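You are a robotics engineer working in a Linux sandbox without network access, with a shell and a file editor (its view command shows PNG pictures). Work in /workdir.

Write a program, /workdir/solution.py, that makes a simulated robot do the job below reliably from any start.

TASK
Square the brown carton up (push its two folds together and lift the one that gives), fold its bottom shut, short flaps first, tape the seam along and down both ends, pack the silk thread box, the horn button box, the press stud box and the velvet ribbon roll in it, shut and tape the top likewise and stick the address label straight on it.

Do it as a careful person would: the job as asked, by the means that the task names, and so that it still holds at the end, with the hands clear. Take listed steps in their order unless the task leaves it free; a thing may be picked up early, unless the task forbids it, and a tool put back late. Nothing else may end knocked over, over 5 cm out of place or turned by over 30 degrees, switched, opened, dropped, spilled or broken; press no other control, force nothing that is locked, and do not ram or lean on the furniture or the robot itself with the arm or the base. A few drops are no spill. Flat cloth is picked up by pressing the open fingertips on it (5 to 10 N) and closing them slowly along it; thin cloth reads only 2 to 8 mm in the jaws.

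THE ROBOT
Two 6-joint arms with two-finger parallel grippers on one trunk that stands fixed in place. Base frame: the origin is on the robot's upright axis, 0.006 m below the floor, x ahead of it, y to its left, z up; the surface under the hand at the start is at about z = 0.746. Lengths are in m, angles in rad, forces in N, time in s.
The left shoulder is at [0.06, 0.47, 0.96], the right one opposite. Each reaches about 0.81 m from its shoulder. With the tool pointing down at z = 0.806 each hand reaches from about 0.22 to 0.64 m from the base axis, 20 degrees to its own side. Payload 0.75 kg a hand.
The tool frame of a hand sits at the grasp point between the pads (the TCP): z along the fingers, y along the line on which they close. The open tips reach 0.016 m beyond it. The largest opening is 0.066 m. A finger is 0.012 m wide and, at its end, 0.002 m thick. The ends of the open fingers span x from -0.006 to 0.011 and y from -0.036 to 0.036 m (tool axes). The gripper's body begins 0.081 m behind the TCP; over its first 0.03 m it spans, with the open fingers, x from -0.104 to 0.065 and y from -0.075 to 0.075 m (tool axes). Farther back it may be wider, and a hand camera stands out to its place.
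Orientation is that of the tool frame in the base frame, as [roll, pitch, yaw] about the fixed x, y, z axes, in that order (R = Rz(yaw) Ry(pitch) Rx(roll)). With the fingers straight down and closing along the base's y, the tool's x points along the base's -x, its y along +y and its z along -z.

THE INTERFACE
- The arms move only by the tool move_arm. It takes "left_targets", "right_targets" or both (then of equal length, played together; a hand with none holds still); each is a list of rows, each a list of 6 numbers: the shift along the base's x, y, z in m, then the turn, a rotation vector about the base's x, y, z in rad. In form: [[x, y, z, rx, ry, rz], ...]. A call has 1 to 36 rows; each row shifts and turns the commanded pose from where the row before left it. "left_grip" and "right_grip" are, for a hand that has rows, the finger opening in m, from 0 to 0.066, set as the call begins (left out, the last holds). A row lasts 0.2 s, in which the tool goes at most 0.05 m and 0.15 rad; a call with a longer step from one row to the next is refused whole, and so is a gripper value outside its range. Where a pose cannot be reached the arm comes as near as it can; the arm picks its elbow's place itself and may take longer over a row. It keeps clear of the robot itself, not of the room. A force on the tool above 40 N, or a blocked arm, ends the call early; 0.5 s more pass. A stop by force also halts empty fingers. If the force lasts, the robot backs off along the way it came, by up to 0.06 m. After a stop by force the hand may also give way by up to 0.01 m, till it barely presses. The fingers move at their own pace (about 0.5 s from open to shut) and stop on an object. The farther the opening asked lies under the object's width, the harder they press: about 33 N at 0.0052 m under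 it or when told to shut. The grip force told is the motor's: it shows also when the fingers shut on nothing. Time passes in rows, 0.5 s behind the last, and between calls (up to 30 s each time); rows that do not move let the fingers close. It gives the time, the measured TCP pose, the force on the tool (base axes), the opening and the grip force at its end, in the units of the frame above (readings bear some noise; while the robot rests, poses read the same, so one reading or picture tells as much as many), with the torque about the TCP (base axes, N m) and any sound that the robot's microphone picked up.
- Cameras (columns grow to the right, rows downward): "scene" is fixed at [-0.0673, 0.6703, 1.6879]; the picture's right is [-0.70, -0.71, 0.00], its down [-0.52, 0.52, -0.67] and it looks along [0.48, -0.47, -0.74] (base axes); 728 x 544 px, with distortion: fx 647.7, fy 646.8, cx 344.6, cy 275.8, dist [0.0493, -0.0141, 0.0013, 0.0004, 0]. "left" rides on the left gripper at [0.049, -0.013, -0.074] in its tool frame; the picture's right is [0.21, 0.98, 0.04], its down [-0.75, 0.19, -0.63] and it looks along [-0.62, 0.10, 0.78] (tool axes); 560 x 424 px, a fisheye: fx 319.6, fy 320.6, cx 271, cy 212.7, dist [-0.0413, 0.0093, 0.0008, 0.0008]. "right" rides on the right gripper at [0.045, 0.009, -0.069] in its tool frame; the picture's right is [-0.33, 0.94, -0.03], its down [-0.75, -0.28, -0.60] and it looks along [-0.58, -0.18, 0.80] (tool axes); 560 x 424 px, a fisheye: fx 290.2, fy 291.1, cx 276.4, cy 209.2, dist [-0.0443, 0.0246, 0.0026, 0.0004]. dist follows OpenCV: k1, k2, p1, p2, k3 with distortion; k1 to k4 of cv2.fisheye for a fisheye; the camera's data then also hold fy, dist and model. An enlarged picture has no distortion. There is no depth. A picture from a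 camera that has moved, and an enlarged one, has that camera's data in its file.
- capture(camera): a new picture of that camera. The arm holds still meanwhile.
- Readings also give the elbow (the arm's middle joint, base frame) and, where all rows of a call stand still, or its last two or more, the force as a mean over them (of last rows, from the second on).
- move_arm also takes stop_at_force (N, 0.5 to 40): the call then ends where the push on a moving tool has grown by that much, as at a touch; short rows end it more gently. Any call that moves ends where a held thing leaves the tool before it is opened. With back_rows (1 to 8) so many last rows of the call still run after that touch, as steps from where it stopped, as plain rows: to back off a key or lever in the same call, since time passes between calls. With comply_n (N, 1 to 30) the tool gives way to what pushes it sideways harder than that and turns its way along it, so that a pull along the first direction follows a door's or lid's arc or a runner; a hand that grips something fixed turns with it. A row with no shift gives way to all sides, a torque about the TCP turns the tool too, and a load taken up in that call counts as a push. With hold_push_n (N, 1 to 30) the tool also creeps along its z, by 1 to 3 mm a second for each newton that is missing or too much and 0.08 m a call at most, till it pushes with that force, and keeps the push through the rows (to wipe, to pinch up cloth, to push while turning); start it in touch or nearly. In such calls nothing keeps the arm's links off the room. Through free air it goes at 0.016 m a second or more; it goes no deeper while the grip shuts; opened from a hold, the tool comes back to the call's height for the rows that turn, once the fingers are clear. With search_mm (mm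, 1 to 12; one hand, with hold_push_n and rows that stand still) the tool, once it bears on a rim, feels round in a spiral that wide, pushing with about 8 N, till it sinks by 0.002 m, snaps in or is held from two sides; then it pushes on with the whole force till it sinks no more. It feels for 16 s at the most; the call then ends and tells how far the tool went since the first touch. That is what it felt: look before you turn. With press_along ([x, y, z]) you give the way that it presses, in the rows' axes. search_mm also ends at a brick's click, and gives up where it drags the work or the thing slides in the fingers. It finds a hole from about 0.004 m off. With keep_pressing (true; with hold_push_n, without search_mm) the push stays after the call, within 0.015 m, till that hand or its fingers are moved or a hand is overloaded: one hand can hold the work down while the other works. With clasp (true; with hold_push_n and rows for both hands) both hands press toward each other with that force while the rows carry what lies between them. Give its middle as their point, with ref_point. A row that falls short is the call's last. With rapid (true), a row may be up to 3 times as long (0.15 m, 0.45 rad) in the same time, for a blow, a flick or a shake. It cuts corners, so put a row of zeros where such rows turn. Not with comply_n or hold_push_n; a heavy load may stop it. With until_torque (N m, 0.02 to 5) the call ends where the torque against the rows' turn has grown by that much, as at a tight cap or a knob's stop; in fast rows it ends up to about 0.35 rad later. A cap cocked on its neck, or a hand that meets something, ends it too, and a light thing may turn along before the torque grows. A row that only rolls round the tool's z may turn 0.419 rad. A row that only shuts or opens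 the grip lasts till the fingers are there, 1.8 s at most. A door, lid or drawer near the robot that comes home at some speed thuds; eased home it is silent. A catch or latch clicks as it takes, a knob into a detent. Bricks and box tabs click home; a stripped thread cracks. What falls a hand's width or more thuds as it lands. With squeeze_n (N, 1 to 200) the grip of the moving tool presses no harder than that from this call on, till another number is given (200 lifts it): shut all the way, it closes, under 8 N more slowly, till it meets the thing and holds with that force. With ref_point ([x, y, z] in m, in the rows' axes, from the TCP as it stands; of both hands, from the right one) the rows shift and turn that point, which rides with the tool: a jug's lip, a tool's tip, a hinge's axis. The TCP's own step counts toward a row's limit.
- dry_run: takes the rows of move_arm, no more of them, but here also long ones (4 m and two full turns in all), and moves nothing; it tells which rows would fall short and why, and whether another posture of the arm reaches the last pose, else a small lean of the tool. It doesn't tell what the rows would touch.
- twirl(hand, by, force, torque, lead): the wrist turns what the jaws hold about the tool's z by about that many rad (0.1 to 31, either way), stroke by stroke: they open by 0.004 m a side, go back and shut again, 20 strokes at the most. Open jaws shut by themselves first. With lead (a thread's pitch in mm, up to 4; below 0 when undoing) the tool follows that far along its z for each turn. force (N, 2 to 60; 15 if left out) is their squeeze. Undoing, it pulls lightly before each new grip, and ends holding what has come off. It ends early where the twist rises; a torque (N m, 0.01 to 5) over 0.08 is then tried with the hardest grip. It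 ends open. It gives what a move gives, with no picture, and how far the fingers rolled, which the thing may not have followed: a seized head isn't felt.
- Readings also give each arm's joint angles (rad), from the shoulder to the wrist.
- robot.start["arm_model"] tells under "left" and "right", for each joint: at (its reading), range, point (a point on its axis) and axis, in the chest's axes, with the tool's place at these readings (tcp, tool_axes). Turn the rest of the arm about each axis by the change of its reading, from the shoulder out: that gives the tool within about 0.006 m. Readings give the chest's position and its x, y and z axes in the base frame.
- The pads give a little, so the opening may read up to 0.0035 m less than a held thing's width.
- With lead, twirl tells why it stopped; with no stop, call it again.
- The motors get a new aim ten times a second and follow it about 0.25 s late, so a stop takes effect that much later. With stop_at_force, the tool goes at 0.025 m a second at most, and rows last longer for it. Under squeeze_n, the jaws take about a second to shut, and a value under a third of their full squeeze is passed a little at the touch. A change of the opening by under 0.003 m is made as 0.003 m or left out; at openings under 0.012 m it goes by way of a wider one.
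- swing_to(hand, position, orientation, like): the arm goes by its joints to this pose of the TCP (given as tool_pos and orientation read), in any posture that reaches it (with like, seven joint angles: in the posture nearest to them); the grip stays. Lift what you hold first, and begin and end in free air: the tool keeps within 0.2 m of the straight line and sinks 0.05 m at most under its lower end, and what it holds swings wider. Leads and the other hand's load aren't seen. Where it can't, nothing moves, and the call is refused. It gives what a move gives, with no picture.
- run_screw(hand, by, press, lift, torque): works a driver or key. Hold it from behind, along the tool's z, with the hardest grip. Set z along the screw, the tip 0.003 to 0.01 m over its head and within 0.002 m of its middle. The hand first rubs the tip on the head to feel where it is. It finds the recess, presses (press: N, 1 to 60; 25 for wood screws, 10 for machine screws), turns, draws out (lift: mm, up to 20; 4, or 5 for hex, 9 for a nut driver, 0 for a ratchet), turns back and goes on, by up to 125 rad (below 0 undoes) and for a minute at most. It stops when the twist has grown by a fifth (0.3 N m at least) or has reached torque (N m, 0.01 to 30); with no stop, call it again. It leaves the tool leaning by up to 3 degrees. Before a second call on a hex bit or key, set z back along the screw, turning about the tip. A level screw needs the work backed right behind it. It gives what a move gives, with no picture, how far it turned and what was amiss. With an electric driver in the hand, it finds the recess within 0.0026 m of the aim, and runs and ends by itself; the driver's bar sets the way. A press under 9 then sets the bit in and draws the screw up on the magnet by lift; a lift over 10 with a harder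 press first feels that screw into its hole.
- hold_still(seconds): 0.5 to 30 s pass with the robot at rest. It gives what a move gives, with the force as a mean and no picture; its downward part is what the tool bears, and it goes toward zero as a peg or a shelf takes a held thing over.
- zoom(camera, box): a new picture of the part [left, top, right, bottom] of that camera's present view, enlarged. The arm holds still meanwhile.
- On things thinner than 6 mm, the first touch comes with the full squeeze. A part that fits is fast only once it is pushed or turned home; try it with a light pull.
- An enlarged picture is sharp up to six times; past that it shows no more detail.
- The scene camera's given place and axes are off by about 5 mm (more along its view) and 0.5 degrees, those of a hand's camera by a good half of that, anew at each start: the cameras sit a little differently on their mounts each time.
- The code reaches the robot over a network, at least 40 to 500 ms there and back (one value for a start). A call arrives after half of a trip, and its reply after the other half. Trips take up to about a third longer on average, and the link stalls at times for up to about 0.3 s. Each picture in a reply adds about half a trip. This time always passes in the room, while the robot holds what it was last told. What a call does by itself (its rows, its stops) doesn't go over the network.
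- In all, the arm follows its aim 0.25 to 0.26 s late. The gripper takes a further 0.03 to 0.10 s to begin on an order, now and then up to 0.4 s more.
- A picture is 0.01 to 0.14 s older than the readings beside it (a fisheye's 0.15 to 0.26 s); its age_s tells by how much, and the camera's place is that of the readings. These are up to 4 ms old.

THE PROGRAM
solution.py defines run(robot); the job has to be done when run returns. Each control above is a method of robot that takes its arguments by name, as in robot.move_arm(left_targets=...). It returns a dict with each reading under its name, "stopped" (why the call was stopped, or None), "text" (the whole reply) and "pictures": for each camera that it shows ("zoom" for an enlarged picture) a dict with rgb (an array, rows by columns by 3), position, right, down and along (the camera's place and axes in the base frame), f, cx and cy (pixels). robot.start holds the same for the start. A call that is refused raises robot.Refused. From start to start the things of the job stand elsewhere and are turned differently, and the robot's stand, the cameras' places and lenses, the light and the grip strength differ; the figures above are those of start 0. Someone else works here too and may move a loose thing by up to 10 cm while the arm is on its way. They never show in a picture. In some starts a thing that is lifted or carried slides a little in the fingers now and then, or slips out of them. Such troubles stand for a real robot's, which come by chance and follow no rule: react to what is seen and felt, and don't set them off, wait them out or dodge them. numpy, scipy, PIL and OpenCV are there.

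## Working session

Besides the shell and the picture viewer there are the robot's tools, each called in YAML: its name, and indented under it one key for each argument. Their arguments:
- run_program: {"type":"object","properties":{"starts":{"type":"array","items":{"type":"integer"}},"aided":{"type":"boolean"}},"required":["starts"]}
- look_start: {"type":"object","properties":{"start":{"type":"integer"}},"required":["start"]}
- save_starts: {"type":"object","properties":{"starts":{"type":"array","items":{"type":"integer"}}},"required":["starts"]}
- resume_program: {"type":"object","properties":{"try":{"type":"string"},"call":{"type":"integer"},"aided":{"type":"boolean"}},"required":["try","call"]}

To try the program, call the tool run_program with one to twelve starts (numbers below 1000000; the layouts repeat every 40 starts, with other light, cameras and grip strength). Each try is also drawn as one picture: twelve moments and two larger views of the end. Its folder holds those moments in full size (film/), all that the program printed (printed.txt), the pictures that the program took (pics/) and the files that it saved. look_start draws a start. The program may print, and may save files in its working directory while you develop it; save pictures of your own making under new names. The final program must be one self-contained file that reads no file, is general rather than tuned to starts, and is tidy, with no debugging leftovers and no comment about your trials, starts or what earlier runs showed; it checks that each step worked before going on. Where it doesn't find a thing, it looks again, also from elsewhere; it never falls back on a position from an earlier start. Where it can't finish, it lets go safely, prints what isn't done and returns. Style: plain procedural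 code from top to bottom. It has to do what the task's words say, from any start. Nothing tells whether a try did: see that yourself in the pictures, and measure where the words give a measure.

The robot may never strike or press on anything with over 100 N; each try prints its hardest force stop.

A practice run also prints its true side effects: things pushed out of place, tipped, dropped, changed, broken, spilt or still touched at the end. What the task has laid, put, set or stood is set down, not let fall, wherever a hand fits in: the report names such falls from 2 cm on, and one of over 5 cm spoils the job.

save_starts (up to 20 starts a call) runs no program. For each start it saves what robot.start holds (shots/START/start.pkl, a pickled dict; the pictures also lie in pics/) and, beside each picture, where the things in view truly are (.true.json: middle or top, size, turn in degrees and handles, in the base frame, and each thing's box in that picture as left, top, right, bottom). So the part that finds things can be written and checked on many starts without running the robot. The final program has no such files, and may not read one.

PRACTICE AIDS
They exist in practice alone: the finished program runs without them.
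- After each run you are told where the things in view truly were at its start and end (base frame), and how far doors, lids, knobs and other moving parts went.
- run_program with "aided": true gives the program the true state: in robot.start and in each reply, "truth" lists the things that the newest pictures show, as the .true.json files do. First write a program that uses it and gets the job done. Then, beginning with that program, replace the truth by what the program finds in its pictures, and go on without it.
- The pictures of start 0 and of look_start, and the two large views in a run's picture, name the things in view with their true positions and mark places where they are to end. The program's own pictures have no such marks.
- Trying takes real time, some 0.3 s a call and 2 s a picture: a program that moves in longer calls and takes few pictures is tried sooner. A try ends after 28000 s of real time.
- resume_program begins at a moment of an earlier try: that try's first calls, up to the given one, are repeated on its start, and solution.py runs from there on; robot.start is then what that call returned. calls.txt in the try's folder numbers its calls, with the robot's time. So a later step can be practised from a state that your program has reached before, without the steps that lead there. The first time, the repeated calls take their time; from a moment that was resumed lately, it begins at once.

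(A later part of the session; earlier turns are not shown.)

```bash
cd /workdir && cat src/3_things.py; sed -n 1,380p src/5_job.py
```

```text
# ---------------------------------------------------------------- the things of the job
# The standing carton has x across the seam, y along it and z up, from the middle of its walls.
# Its walls and upper flaps count round from +x; a flap's angle is 0 upright and 90 shut.

HALF = np.array([0.0765, 0.1065])
HINGE = np.array([0.0505, 0.0465])
FLAP, CARD = 0.075, 0.0035
LID = HINGE[0] + CARD / 2
FLAPS = ("far flap", "left flap", "near flap", "right flap")
CARTON = ("walls", *FLAPS)
GOODS = ("silk thread box", "horn button box", "press stud box", "velvet ribbon roll")
HANDLE, ROLLER, ROLLER_RADIUS = np.array([-0.036, -0.017, 0.016]), np.array([0.141, -0.051, 0.029]), 0.012


def wall_axes(k, i):
    return k @ spin(Z, 90 * i)


def flap_frame(c, k, i, angle):
    """The middle of a flap's crease, and axes with x out of its outer face and z toward its edge."""
    m = wall_axes(k, i)
    return c + m @ [HALF[i % 2], 0, HINGE[i % 2]], m @ spin(Y, -angle)


def flap_block(c, k, i, angle):
    wide = HALF[1 - i % 2] * 1000 - 1
    return block(*flap_frame(c, k, i, angle), (-2, -wide, 0), (2, wide, FLAP * 1000))


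def wall_blocks(c, k, depth):
    out, wide, high = (1000 * np.tile(v, 2) for v in (HALF, HALF[::-1], HINGE))
    return [block(c, wall_axes(k, i), (out[i] - 2, -wide[i], -depth * 1000), (out[i] + 2, wide[i], high[i]))
            for i in range(4)]


def note_carton(c, k, flaps):
    S["carton"], S["flaps"] = (c, k), list(flaps)
    S["room"]["walls"] = wall_blocks(c, k, min(c[2] - S["board"][0][2], 1 if k[2, 2] > 0.99 else LID))
    for i, name in enumerate(FLAPS):
        S["room"][name] = [flap_block(c, k, i, flaps[i])]


def note_flaps(angles):
    note_carton(*S["carton"], [angles.get(i, a) for i, a in enumerate(S["flaps"])])


def tube_block(c, k):
    return c, k, np.r_[HALF + CARD / 2, HINGE[0] + FLAP]


def closed_block(c, k):
    return block(c, k, (-79, -109, -126), (79, 109, 53))


def gun_blocks(g, m):
    return [block(g, m, *corners) for corners in (
        ((-20, -24, 0), (90, 40, 58)), ((3, -47, 0), (67, 63, 58)), ((-153, -32, 12), (-20, -2, 46)),
        ((60, -63, 0), (153, -25, 58)))]


# ---------------------------------------------------------------- picking and putting

def rest(*sides):
    """Take hands out of the way."""
    for side in sides:
        sign = 1 if side == "left" else -1
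        travel(side, [(np.array([0.3, sign * 0.42, 1.0]), tool(0, 0, 0))])


def nip(side):
    """Shut the jaws on a flap."""
    if grip(side, 0.0, squeeze_n=200) < 0.0008:
        raise Trouble("a flap was missed")


def grasps(name):
    """Poses in which to take one of the goods, the upright ones first."""
    c, k, half = S["room"][name][0]
    turns = range(0, 360, 30) if "roll" in name else (0, 180)
    leans = sorted(product(range(-40, 41, 10), range(-24, 25, 8)), key=lambda v: abs(v[0]) + 2 * abs(v[1]))
    for (pitch, bank), turn in product(leans, turns):
        m = k @ spin(Z, turn) @ spin(X, bank) @ spin(Y, 180 + pitch)
        yield c + Z * (half[2] - 0.007) + m[:, 2] * (0.007 + half[1] * math.sin(abs(bank) * DEG) / 2), m


def in_jaws(name, at):
    """The block of one of the goods once the jaws have squared it to themselves."""
    c, k, half = S["room"][name][0]
    across = at[1][:, 1]
    along = unit(np.cross(across, Z))
    return c, np.column_stack([along, across, np.cross(along, across)]), half


def from_above(p, m):
    return [(p - m[:, 2] * 0.03 + Z * 0.04, m), (p - m[:, 2] * 0.03, m), (p, m)]


def grasp_margin(side, name, at):
    return margin(side, from_above(*at), 0.066, touch=("board", name))


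def lowered(side, spot, m):
    """The pose, with these tool axes, in which what the hand holds comes down on a spot."""
    c, k, half = S["held"][side][0]
    return spot + Z * (np.abs((m @ k)[2]) @ half) - m @ c, m


def pick(side, name):
    """Take one of the goods, looking at it again from just above."""
    for _ in range(4):
        at = choose(f"take the {name}", grasps(name), lambda at: grasp_margin(side, name, at), 0.008)
        travel(side, from_above(*at), 0.066)
        before = S["room"][name][0]
        find_good(name, side)
        c, k, half = S["room"][name][0]
        if np.linalg.norm(c - before[0]) > 0.015:
            continue
        at = min(grasps(name), key=lambda new: np.abs(new[1] - at[1]).sum())
        go(side, *from_above(*at)[1])
        settle(side)
        go(side, *at, step=0.008)
        if abs(grip(side, 0.0, squeeze_n=12) - 2 * half[1]) < 0.008:
            hold(side, [in_jaws(name, at)], at)
            del S["room"][name]
            shift(side, Z * 0.05, step=0.012)
            return
        grip(side, 0.066)
        go(side, *from_above(*at)[0])
    raise Trouble(f"the {name} can't be gripped")


def let_go(side, name):
    """Open the jaws a little, and note where what they held now stands."""
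    c, k, half = moved(S["held"][side], *pose(side))[0]
    foot = c - Z * (np.abs(k[2]) @ half)
    grip(side, min(0.066, width(side) + 0.012))
    hold(side)
    S["room"][name] = [(foot + Z * half[2], spin(Z, heading_of(k[:, 0])), half)]


def set_down(side, name, spots, suits):
    """Put what a hand holds on the first of these spots where it suits what comes next."""
    o, _ = S["board"]
    held = S["held"][side][0]
    leans = sorted(product(range(-20, 21, 10), repeat=2), key=np.linalg.norm)[:21]

    def options():
        for spot, turn in product(spots, range(0, 180, 30)):
            S["room"][name] = [(spot + Z * held[2][2], spin(Z, turn), held[2])]
            fits = apart(S["room"][name], blocks_but(name, "board")) > 0.02 and suits()
            del S["room"][name]
            for (pitch, bank), back in product(leans if fits else [], (0, 180)):
                yield lowered(side, spot, spin(Z, turn + back) @ spin(X, bank) @ spin(Y, pitch) @ held[1].T)

    p, m = choose(f"set the {name} down", options(), lambda at: grasp_margin(side, name, at), 0.008)
    travel(side, [(p + Z * 0.05, m), (p, m)])
    go(side, p - Z * 0.002, step=0.01)
    let_go(side, name)
    move(**{side: from_above(p, m)[1::-1]}, step=0.015)


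def board_spots(cost):
    """Places all over the board's top, the cheapest first."""
    o, b = S["board"]
    return sorted((o + b @ [x, y, 0] for x, y in product(np.arange(-0.145, 0.15, 0.02), np.arange(-0.385, 0.4, 0.02))), key=cost)


def move_aside(name, suits):
    """Put one of the goods where it is not in the way."""
    was = S["room"][name][0][0]
    side = max(SIDES, key=lambda s: max(min(grasp_margin(s, name, at), 0.008) for at in grasps(name)))
    pick(side, name)
    set_down(side, name, board_spots(lambda p: np.linalg.norm(p - was) + 0.8 * np.linalg.norm(p - SHOULDER[side])), suits)


# ---------------------------------------------------------------- squaring up

def fold_shifts(angle, front):
    """How far the left and the right fold have moved once the carton is opened to an angle
    and its lower long wall is raised to another."""
    end, front = (angle - front) * DEG, front * DEG
    return (np.array([0, 0, 0.21 * math.sin(front)]),
            np.array([0, 0.36 - 0.21 * math.cos(front) - 0.15 * math.cos(end), 0.15 * math.sin(end) - 0.0055]))


def left_fold_way(option):
    """The left hand's poses: over its fold, beside it, on the board, pushing, lifted, and leaning away."""
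    o, k = S["flat"]
    x, tilt, turn, roll = option
    return [(o + k @ [x, y, z], k @ tool(lean, -90 + turn, roll)) for y, z, lean in (
        (0.04, 0.09, tilt), (0.016, 0.02, tilt), (0.016, 0, tilt), (-0.008, 0, tilt), (-0.004, 0.2, tilt),
        (0.03, 0.05, 44))]


def left_fold_margin(option, skip=()):
    return margin("left", left_fold_way(option), touch=("board", "walls"), skip=skip)


def left_fold_options():
    return [(x, tilt, turn, roll) for xs in ((-0.025, 0, -0.04, 0.025), (-0.075, -0.1))
            for tilt, turn, x, roll in product((23, 30, 38), (0, 15, -15, 30), xs, (180, 0))]


def make_room():
    """Move goods that are in the way of the left hand at its fold, or of the standing carton."""
    def in_way(option):
        return [name for name in GOODS if left_fold_margin(option, set(GOODS) - {name}) < 0.006]

    def off_work_place(name):
        return apart(S["room"][name], [tube_block(*S["place"])]) > 0.03

    possible = [option for option in left_fold_options() if left_fold_margin(option, GOODS) > 0.008]
    if not possible:
        raise Trouble("the carton's left fold is out of reach")
    option = min(possible, key=lambda option: len(in_way(option)))
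    for name in GOODS:
        if name in in_way(option) or not off_work_place(name):
            move_aside(name, lambda: off_work_place(name) and left_fold_margin(option, set(S["room"]) - {name}) > 0.008
                       and apart(S["room"][name], arm_blocks("left", posture("left", *left_fold_way(option)[2]), 0)) > 0.015)


def square_up():
    """Push the two folds together, lift the right one and crease the walls beyond square."""
    o, k = S["flat"]
    y = k[:, 1]
    option = choose("reach the left fold", left_fold_options(), left_fold_margin, 0.01)
    _, _, (left, left_axes), *_, away = left_fold_way(option)
    right = o + k @ [max(option[0], -0.04), -0.378, 0]

    def right_way(m):
        return [(right + Z * 0.09, m), (right, m)] + [(right + y * 0.016 + k @ fold_shifts(*a)[1], m) for a in ((60, 10), (137, 68))]

    right_axes = choose("reach the right fold", (k @ tool(tilt, 90 + turn, roll) for tilt, turn, roll in
                                                 product((25, 20, 30), (0, -15, 15, -30), (180, 0))),
                        lambda m: margin("right", right_way(m), touch=("board", "walls")), 0.01)
    travel("left", left_fold_way(option), 0.0)
    travel("right", right_way(right_axes), 0.0)
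    move([(left + Z * 0.02, left_axes)], [(right + Z * 0.02, right_axes)])
    move([(left - Z * 0.008, left_axes)], [(right - Z * 0.008, right_axes)], step=0.006)
    left[2], right[2] = pose("left")[0][2] - 0.003, pose("right")[0][2] + 0.002
    move([(left, left_axes)], [(right, right_axes)])
    line = unit((left - right) * [1, 1, 0])
    lean = rotvec(away[1] @ left_axes.T)

    def level(side, p, m, force):
        return np.r_[pushing(side, p, m, force)[0][:2], p[2]], m

    def push(*stages, step=0.006):
        """Go through stages of opening angle, angle of the lower wall, force and lean of the left hand."""
        fine = [stage for a, b in zip(stages, stages[1:]) for stage in np.linspace(a, b, 7)[1:]]
        move([level("left", left - y * 0.012 + k @ fold_shifts(a, front)[0], rot(lean * part) @ left_axes, -line * force)
              for a, front, force, part in fine],
             [level("right", right + y * 0.012 + k @ fold_shifts(a, front)[1], right_axes, line * force)
              for a, front, force, _ in fine], step=step)

    push((2, 0, 0, 0), (2, 0, 16, 0), step=0.004)
    push((2, 0, 17, 0), (12, 0, 13, 0), (30, 0, 8, 0), (66, 14, 4, 0))
    push((66, 14, 4, 0), (100, 36, 4, 0), (137, 68, 4, 0), step=0.012)
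    wait(10)
    push((137, 68, 4, 0), (118, 42, 3, 0.7), (104, 14, 2, 1), step=0.012)
    go("left", *away, step=0.005)
    shift("right", -y * 0.04, step=0.005)
    move([(away[0] + Z * 0.06 + y * 0.02, away[1])], [(aim("right")[0] + Z * 0.05 - y * 0.03, right_axes)])
    return o + k @ [0, -HALF[1], HALF[0] + CARD / 2], k @ spin(Y, -90)


def work_place():
    """Where the carton is to stand: on the board, clear of gun and feeder, and handy for both arms."""
    o, b = S["board"]
    for spot in board_spots(lambda p: np.linalg.norm((p[:2] - [0.395, -0.18]) * [1.2, 1])):
        c = spot + Z * (HINGE[0] + FLAP)
        k = spin(Z, heading_of(c - SHOULDER["right"]) - 7)
        if (np.all((np.abs((c - o) @ b) + np.abs(b.T @ k) @ tube_block(c, k)[2])[:2] < [0.22, 0.43])
                and apart([tube_block(c, k)], S["room"]["gun"] + S["room"]["feeder"] + S["room"]["label"]) > 0.085):
            return c, k
    raise Trouble("there is no place for the carton")


def stand_up(c, k):
    """Take the lying carton by its upper bottom flap and stand it on its top flaps at the work place.
    A short drag over the board at the end pulls it square."""
    S["room"]["walls"] = [tube_block(c, k)]
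    goal, goal_axes = S["place"]
    turn, drag = rotvec(goal_axes @ k.T), goal_axes[:, 1] * 0.03

    def carried(at, part):
        m = rot(turn * part) @ k
        middle = c + (goal - drag - c) * part
        middle[2] = S["board"][0][2] + np.abs(m[2]) @ tube_block(c, k)[2] + 0.03
        in_line = frame(at[1][:, 2] * [1, 1, 0], at[1][:, 0])
        return middle + m @ k.T @ (at[0] - c), m @ k.T @ in_line

    def way(at):
        p, m = at
        return [(p - m[:, 2] * 0.045, m), at] + [carried(at, part) for part in np.linspace(0, 1, 10)]

    def pinches():
        for pitch, yaw, sign in product((9, 18), (0, 15, 30, -15), (1, -1)):
            z = k @ spin(X, yaw) @ spin(Y, pitch) @ -Z
            yield c + k @ [HALF[0] - 0.003, 0, HINGE[0] + FLAP - 0.02], frame(z, sign * np.cross(z, Z))

    at = choose("stand the carton up", pinches(), lambda at: margin("right", way(at), 0.04, skip=("walls",)))
    poses = way(at)
    travel("right", poses, 0.04)
    settle("right")
    go("right", *at, step=0.01)
    nip("right")
    move(right=poses[2:], step=0.012)
    settle("right")
    shift("right", -Z * 0.04, step=0.006)
    shift("right", drag, step=0.005)
    grip("right", 0.03)
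    shift("right", Z * 0.045)
    note_carton(goal, goal_axes, [0] * 4)


# ---------------------------------------------------------------- flaps

def sweep(i, goal):
    return np.linspace(S["flaps"][i] + (-22 if goal > 0 else 30), goal, 9)


def push_way(i, option, goal, reach):
    """The poses in which a fingertip comes down beside a flap and pushes it in to an angle."""
    c, k = S["carton"]
    offset, m = option
    points = []
    for angle in sweep(i, goal):
        hinge, axes = flap_frame(c, k, i, angle)
        points.append(hinge + axes @ [math.copysign(0.005, goal), 0, np.interp(abs(angle), [20, 80], [0.06, reach])] + offset)
    return [(p, m) for p in (np.r_[points[0][:2], c[2] + LID + FLAP + 0.025], *points)]


def push_margin(side, i, option, goal, reach, **options):
    flap = [[flap_block(*S["carton"], i, sorted((a, goal, S["flaps"][i]))[1])] for a in (S["flaps"][i], *sweep(i, goal))]
    return margin(side, push_way(i, option, goal, reach), near=flap, skip=FLAPS[i:i + 1], **options)


def slanting(headings, offset=(0, 0)):
    k = S["carton"][1]
    return [(k[:, :2] @ offset, k @ tool(tilt, heading, roll)) for tilt, heading, roll in
            product((35, 45, 25, 55, 65, 15, 75), headings, (0, 180, 90, -90))]


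def upright():
    k = S["carton"][1]
    return [(k[:, 0] * across, k @ spin(Y, pitch) @ spin(X, bank) @ frame(-Z, sign * X)) for bank, pitch, across, sign in
            product((0, 10, -10, 20), (10, -10, 20, -20, 0), (-0.03, -0.015, -0.045, 0, 0.02, 0.035), (1, -1))]


def way_back(way):
    return way[-2:3:-2] + way[:1]


def push_flap(side, i, options, goal, reach):
    """Push a flap to an angle while the other hand holds the carton, and stay there. Gives the way back."""
    option = choose(f"push the {FLAPS[i]}", options, lambda option: push_margin(
        side, i, option, goal, reach, touch=() if i % 2 else CARTON, beside=resting(other(side))))
    way = push_way(i, option, goal, reach)
    travel(side, way, 0.0)
    move(**{side: way[1:]}, step=0.012)
    return way_back(way)


def push_pair(left, right, goal):
    """Push two opposite flaps at once, so that the carton stays where it is; each hand has a flap and options."""
    index, options = (dict(zip(SIDES, v)) for v in zip(left, right))

    def way(side, option):
        return push_way(index[side], option, goal, 0.045)

    plan = choose_pair("bend the flaps", options, way,
                       lambda side, option: push_margin(side, index[side], option, goal, 0.045, touch=CARTON if goal > 0 else ()))
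    ways = {side: way(side, plan[side]) for side in SIDES}
    for side in SIDES[::-1]:
        travel(side, ways[side], 0.0)
    move(**{side: ways[side][1:2] for side in SIDES})
    move(**{side: ways[side][2:] for side in SIDES})
    wait(6)
    move(**{side: way_back(ways[side]) for side in SIDES})
    note_flaps({i: 0.53 * goal for i in index.values()})


def bend_short_flaps(goal):
    push_pair((1, slanting((-90, -110, -70, -130, -50))), (3, slanting((90, 70, 110, 50))), goal)


def pinch_way(i, option, goal):
    """The poses in which a hand comes to a flap's edge, takes it by its faces and turns it to an angle."""
    along, pitch, sign = option
    poses = []
    for angle in np.linspace(S["flaps"][i], goal, 9):
        hinge, axes = flap_frame(*S["carton"], i, angle)
        z = axes @ spin(X, -pitch) @ -Z
        poses.append((hinge + axes @ [0, along, FLAP - 0.024], frame(z, sign * np.cross(z, axes[:, 0]))))
    return [drawn_back(*poses[0]), *poses]


def drawn_back(p, m):
    return p - m[:, 2] * 0.06, m


def pinch(ways):
    """Take flaps by their faces, at the start of these ways."""
    for side in sorted(ways, reverse=True):
        travel(side, ways[side], 0.036)
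    settle(*ways)
    move(**{side: way[1:2] for side, way in ways.items()}, step=0.012)
    for side in ways:
        nip(side)


def release(ways):
    """Let go of flaps at the end of these ways."""
    move(**{side: way[-1:] for side, way in ways.items()}, turn=0.07)
    for side in ways:
        grip(side, 0.02)
    move(**{side: [drawn_back(*way[-1])] for side, way in ways.items()}, step=0.015)


def brace():
    """Crease the left flap inward on its own. It then keeps the open tube from shearing flat under a push."""
    options = product((60, 56, 52, 48, 44), product((0, 0.02, -0.02, 0.035, -0.035), (0, 10, -10, 20, -20), (1, -1)))
    goal, option = choose("crease the left flap", options, lambda both: margin(
        "right", pinch_way(1, both[1], both[0]), 0.02, skip=FLAPS[1:2]), 0.004)
    way = pinch_way(1, option, goal)
    pinch({"right": way})
    move(right=way[2:], turn=0.07)
    wait(10)
    release({"right": pinch_way(1, option, 0.55 * goal)})
    note_flaps({1: 0.5 * goal})


def hold_seam():
    """Bring the far flap down beside the near one, and pin both with the open left hand."""
    c, k = S["carton"]
    hold_down(([(c + k @ [x, y, LID + z], k @ tool(tilt, -90 + turn, roll)) for x, z in ((0.032, 0.08), (0.028, 0.045), (0.008, 0.025), (0, -0.006))]
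               for y, turn, tilt, roll in product((0.08, 0.09), (0, 12, -12, 24, -24), (35, 45, 55, 25), (0, 180))),
```

```bash
cd /workdir && sed -n 381,740p src/5_job.py
```

```text
              0.066, resting("right"))


def fold_shut():
    """Fold the short flaps in, then the long ones over them, and leave the left hand pressing on the seam.
    A long flap jams on short ones that stand up, so one of those is creased far in and the other held down
    till the first long flap lies over both."""
    bend_short_flaps(105)
    find_carton()
    option = choose("fold the far flap", product((0.083,), (70, 60, 80, 50), (1, -1)),
                    lambda option: margin("left", pinch_way(0, option, 60), 0.02, skip=FLAPS[:2], touch=("walls",)), 0.01)
    pinch({"left": pinch_way(0, option, 60)})
    back = push_flap("right", 1, upright(), 145, 0.038)
    wait(10)
    move(right=back)
    note_flaps({1: 82})
    back = push_flap("right", 3, slanting((90, 70, 110, 50), (-0.02, 0)), 105, 0.05)
    move(left=pinch_way(0, option, 60)[2:], turn=0.07)
    wait(5)
    move(left=pinch_way(0, option, 34)[-1:], turn=0.07)
    move(right=back)
    note_flaps({0: 33, 1: 86, 3: 86})
    back = push_flap("right", 2, slanting((70, 45, 90, 20), (0, 0.045)), 105, 0.045)
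    note_carton(S["carton"][0] + (pose("left")[0] - aim("left")[0]) * [1, 1, 0], S["carton"][1], [33, 90, 90, 90])
    release({"left": pinch_way(0, option, 34)})
    hold_seam()
    move(right=back[-1:])
    note_flaps({0: 90})


# ---------------------------------------------------------------- taping

def hold_down(ways, opening, beside, force=10):
    """Pin the carton with the left hand, by the first of these ways that is clear of the blocks beside."""
    way = choose("hold the carton down", ways, lambda way: margin("left", way, opening, touch=CARTON, beside=beside))
    travel("left", way, opening)
    settle("left")
    move(left=way[1:], step=0.008)
    pin("left", force)


def gun_way(turn, aside=0.0):
    """The poses in which the right hand comes down on the gun's handle. They keep the wrist from going straight."""
    g, k = S["gun"]
    return [(g + k @ (HANDLE - Y * aside) + Z * up, k @ spin(Z, turn) @ spin(X, turn / 2 + bank) @ tool(30, 0, 180))
            for up, bank in ((0.11, 8), (0.08, 8), (0.05, 6), (0.025, 3), (0, 0))]


def gun_turn(aside=0.0):
    return choose("reach the tape gun", (0, 3, 6, 9, 12), lambda turn: postures("right", gun_way(turn, aside))[0], 0.008, -0.005)


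def take_gun():
    travel("right", gun_way(gun_turn()), 0.05)
    find_gun()
    way = gun_way(gun_turn())
    move(right=way[1:3])
    settle("right")
    move(right=way[3:], step=0.008)
    if not 0.017 < grip("right", 0.0, squeeze_n=200) < 0.027:
        raise Trouble("the tape gun's handle was missed")
    axes = tool(33, 0, 180).T
    S["held"]["right"], S["room"]["gun"] = gun_blocks(-axes @ HANDLE, axes), []
    S["roller"] = axes @ (ROLLER - HANDLE), axes
    move(right=way[3::-1], step=0.01)


def put_gun_back(aside):
    way = gun_way(gun_turn(aside), aside)
    travel("right", way)
    move(right=way[1:4])
    settle("right")
    move(right=way[4:], step=0.006)
    grip("right", 0.05)
    hold("right")
    g, k = S["gun"]
    S["gun"] = g - k[:, 1] * aside, k
    S["room"]["gun"] = gun_blocks(*S["gun"])
    move(right=way[3::-1])


def roller_at(along, up, lean):
    """The hand's pose for the roller's middle at a place over the seam (mm), the handle trailing by lean."""
    c, k = S["carton"]
    offset, gun = S["roller"]
    m = k @ spin(X, lean) @ np.column_stack([-Z, -Y, -X]) @ gun.T
    return c + k @ [0, along / 1000, LID + up / 1000] - m @ offset, m


def taping_way():
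    return [roller_at(*stop) for stop in ((-160, -30, 0), (-110, -40, 0), (-125, 26, 0), (-30, 1, 0), (60, 1, -20),
                                          (130, 26, -45), (140, -14, -55), (110, -42, -55), (145, -42, -25), (145, 50, -25))]


def roll_on(*stops, step=0.006):
    """Lead the roller through stops; tells what was heard."""
    move(right=[roller_at(*stop) for stop in stops], step=step, turn=0.06)
    return str(S["reply"].get("heard") or "")


def tape():
    """Lay one strip up the right end, along the seam and down the left end, while the left hand holds the carton."""
    take_gun()
    c, k = S["carton"]
    top = c + Z * LID
    end = (HALF[1] + CARD / 2 + ROLLER_RADIUS) * 1000

    def gun_at(*stops):
        return [b for stop in stops for b in arm_blocks("right", posture("right", *roller_at(*stop)), 0.022)]

    travel("right", taping_way())
    find_roller()
    roll_on((-end - 12, -40, 0))
    settle("right")
    for depth in range(4, 33, 4):
        if "rip" in roll_on((depth - end, -40, 0)):
            break
    roll_on((depth + 3 - end, -40, 0), (depth + 3 - end, -12, 0))
    roll_on((-end - 4, -6, 0), (-end - 4, 26, 0), (-100, 26, 0), step=0.01)
    roll_on((-100, 1, 0), (-30, 1, 0))
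    unpin("left")
    hold_down(([(top + k @ [sign * 0.058, y, z], k @ tool(tilt, -90 - sign * turn, roll)) for z in (0.03, -0.006)]
               for y, sign, tilt, turn, roll in
               product((0.045, 0.07, 0.085), (1, -1), (40, 50, 60, 70), (45, 35, 60, 25), (180, 0, 90, -90, 135, -135))),
              0.0, gun_at((-30, 12, 0), (20, 12, -10), (60, 12, -20), (110, 12, -30), (end, -40, -55)))
    roll_on((20, 1, -10), (60, 1, -20), (112, 2, -30))
    roll_on((end + 10, 26, -45), (end + 20, 15, -55), (end + 16, -14, -55), step=0.01)
    settle("right")
    for depth in range(4, 41, 4):
        if "rip" in roll_on((end - depth, -14, -55)):
            break
    roll_on((end - depth - 3, -14, -55), (end - depth - 3, -42, -55))
    for lean in (-35, -25, -18):
        if "snap" in roll_on((end - depth + 4, -42, lean)):
            break
    roll_on((end + 25, -42, lean), (end + 25, 50, lean), (0, 70, -10), (-end, 70, 0), step=0.02)
    unpin("left")


# ---------------------------------------------------------------- turning over and packing

def turning_way(option):
    """The right hand's poses to pinch the lower near flap, to roll the carton over and to let it down."""
    yaw, tilt = option
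    c, k = S["carton"]
    floor = S["board"][0][2]
    middle, _, half = closed_block(c, k)
    spot = np.array([-HALF[0], 0.022 - HALF[1], -0.102])
    p, m = c + k @ spot, k @ tool(tilt, 90, 0)
    pinching = [(p - k[:, 1] * 0.05 + Z * 0.03, m), (p - k[:, 1] * 0.045, m), (p, m)]
    lowering = []
    for part in np.linspace(1, 0, 7):
        level = spin(Z, yaw * part) @ S["place"][1]
        edge = np.r_[S["place"][0][:2], floor - 0.005] + level[:, 1] * HALF[1]
        lowering.append((edge + level @ spin(X, (tilt - 90) * part) @ (spot * [-1, 1, -1] + [0, -HALF[1], LID]),
                         level @ tool(45 + 45 * part, 90, 180)))
    goal = lowering[0][0] - lowering[0][1] @ m.T @ (p - middle)
    rolling = []
    for part in np.linspace(0, 1, 13):
        heading = np.interp(part, [0, 1], [heading_of(m[:, 2]), heading_of(lowering[0][1][:, 2])])
        turned = tool(min(90, tilt + 60 * part), heading, 180 * part)
        centre = middle + (goal - middle) * part
        centre[2] = floor + np.abs((turned @ m.T @ k)[2]) @ half + 0.04
        rolling.append((centre + turned @ m.T @ (p - middle), turned))
    return pinching, rolling, lowering


def lifted_off(p, m):
    return p + Z * 0.06, tool(30, heading_of(m[:, 2]), 180)


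def turning_margin(option):
    pinching, rolling, lowering = turning_way(option)
    bare = margin("right", [*pinching, *rolling, *lowering, lifted_off(*lowering[-1])], 0.02, skip=CARTON)
    hold("right", [closed_block(*S["carton"])], pinching[-1])
    laden = margin("right", rolling, skip=CARTON)
    hold("right")
    return min(bare, laden)


def turn_over():
    """Pinch the right end of the lower near flap while the left hand holds the carton, roll the carton over
    onto its left edge, and let it swivel down in the pinch."""
    c, k = S["carton"]
    option = choose("turn the carton over", product((-15, -30, 0, -45), (55, 50, 45)), turning_margin, 0.008)
    pinching, rolling, lowering = turning_way(option)
    travel("right", pinching + rolling + lowering, 0.036)
    hold_down(([(c + k @ [-0.055, y, LID + z], m) for z in (0.03, -0.006)] for y, (_, m) in
               product((0.03, 0.06, 0.08), slanting((-90, -110, -70, -130)))), 0.0, resting("right"), 20)
    go("right", *pinching[1])
    settle("right")
    go("right", *pushing("right", *pinching[2], k[:, 1] * 5), step=0.008)
    nip("right")
    go("right", *pinching[2])
    unpin("left")
    rest("left")
    move(right=rolling + lowering[:1], step=0.015)
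    move(right=lowering, step=0.008)
    grip("right", 0.02)
    go("right", *lifted_off(*lowering[-1]), step=0.015)
    note_carton(np.r_[S["place"][0][:2], S["board"][0][2] + LID], S["place"][1], [0, 0, 0, 10])


def open_up():
    """Crease all four flaps outward, so that a hand will fit inside."""
    bend_short_flaps(-55)
    find_carton()
    push_pair((0, slanting((-90, -110, -70, -130), (0, 0.06))), (2, slanting((70, 45, 90, 20), (0, 0.04))), -65)
    rest("right", "left")


def fetch(name):
    """Get one of the goods into the right hand; the left one brings it over if it lies too far."""
    def handy():
        return max(grasp_margin("right", name, at) for at in list(grasps(name))[:10 * (6 if "roll" in name else 1)]) > 0.008

    if not handy():
        pick("left", name)
        spots = board_spots(lambda p: max(np.linalg.norm(p - SHOULDER["left"]) - 0.03, np.linalg.norm(p - SHOULDER["right"])))
        set_down("left", name, spots[:250], handy)
        rest("left")
    pick("right", name)


def pack(name, across, along):
    """Set one of the goods down in a quarter of the carton, the hand leaning toward the middle."""
    fetch(name)
    c, k = S["carton"]

    def way(option):
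        y, m = option
        p, m = lowered("right", c + k @ [across * 0.035, along * y, 2 * CARD - LID], m)
        return [(p - k[:, 1] * along * back + Z * up, m) for back, up in ((0.015, 0.19), (0.015, 0.09), (0.005, 0.05), (0, 0.015), (0, 0))]

    options = [(y, k @ spin(Y, -across * bank) @ spin(X, along * pitch) @ spin(Z, turn) @ S["held"]["right"][0][1].T)
               for y, pitch, bank, turn in product((0.044, 0.04), (10, 5, 15, 0, 20), (15, 12, 18, 21), (90, -90))]
    poses = way(choose(f"pack the {name}", options,
                       lambda option: margin("right", way(option), width("right") + 0.008, touch=("board",)), 0.01, -0.004))
    travel("right", poses)
    move(right=poses[1:3], step=0.02)
    settle("right")
    move(right=poses[3:], step=0.008)
    let_go("right", name)
    del S["room"][name]
    move(right=poses[3::-1], step=0.015)


# ---------------------------------------------------------------- the label

def stick_label():
    """Peel the label off its feeder with the left hand, lay it along the seam and press it on with the right."""
    edge, b = find_label()
    c, k = S["carton"]
    top = c + Z * LID

    def taking(option):
        tilt, turn, roll = option
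        m = b @ spin(Y, tilt) @ tool(90, turn, roll)
        p = edge + b[:, 0] * 0.014
        return [(p - m[:, 2] * 0.04 + Z * 0.05, m), (p - m[:, 2] * 0.035, m), (p, m), (p + Z * 0.04 - b[:, 0] * 0.012, m), (p + Z * 0.11, m)]

    def laying(option):
        tilt, turn, roll = option
        m = k @ spin(Z, -90) @ spin(Y, tilt) @ tool(90, turn, roll)
        return [(top + k @ [0, y, z], m) for y, z in ((0.055, 0.11), (0.055, 0.06), (0.055, 0.016), (0.1, 0.022), (0.13, 0.07))]

    options = [((take, turn, roll), (lay, turn, roll)) for turn, take, lay, roll in product((0, -15, 15, -30), (20, 28, 36), (35, 42, 50, 28), (90, -90))]
    take, lay = choose("stick the label on", options, lambda both: min(
        margin("left", taking(both[0]), 0.024, touch=("label", "feeder")),
        margin("left", laying(both[1]), 0.012, touch=CARTON)))
    poses = taking(take)
    travel("left", poses, 0.024)
    go("left", *poses[1])
    settle("left")
    go("left", *poses[2], step=0.006)
    grip("left", 0.0, squeeze_n=200)
    move(left=poses[3:], step=0.005)
    del S["room"]["label"]
    p, m = aim("left")
    hold("left", [block(p, b @ spin(Y, take[0] + 15), (0, -38, -10), (105, 38, 10))])
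    poses = laying(lay)
    travel("left", poses)
    settle("left")
    move(left=poses[1:3], step=0.006)
    hold("left")

    def dab(y, m):
        return [(top + k @ [0, y, z], m) for z in (0.04, -0.01, 0.04)]

    m = choose("press the label on", (k @ tool(*v) for v in product((20, 30, 10), (90, 60, 120, 30), (0, 180, 90, -90))),
               lambda m: margin("right", dab(-0.01, m)[:2], touch=CARTON, beside=resting("left")))
    travel("right", dab(-0.01, m), 0.0)
    go("right", top + k @ [0, -0.01, 0], step=0.008)
    pin("right", 8)
    grip("left", 0.012)
    move(left=poses[3:], step=0.005)
    rest("left")
    unpin("right")
    for y in (0.015, 0.04, 0.06, -0.035):
        move(right=dab(y, m), step=0.01)


def job(stage):
    S["held"] = {side: [] for side in SIDES}
    if stage("survey"):
        for side in SIDES:
            take_up(side)
        survey()
        S["place"] = work_place()
    if stage("room"):
        make_room()
    if stage("square"):
        find_flat()
        S["lying"] = square_up()
        S["room"]["walls"] = [tube_block(*S["lying"])]
        rest("left")
    if stage("stand"):
        stand_up(*find_lying(*S["lying"]))
    if stage("brace"):
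        find_carton()
        brace()
    if stage("fold1"):
        find_carton()
        fold_shut()
    if stage("tape1"):
        rest("right")
        find_carton()
        tape()
        put_gun_back(0.04)
    if stage("turn"):
        find_carton()
        turn_over()
    if stage("open"):
        rest("right")
        find_carton()
        open_up()
    for name, place in zip(GOODS, ((1, 1), (-1, 1), (-1, -1), (1, -1))):
        if stage(name.split()[0]):
            find_carton()
            pack(name, *place)
    if stage("fold2"):
        find_carton()
        fold_shut()
    if stage("tape2"):
        rest("right")
        find_carton()
        tape()
        put_gun_back(-0.04)
    if stage("label"):
        find_carton()
        stick_label()
        rest("right")
    stage("end")
```

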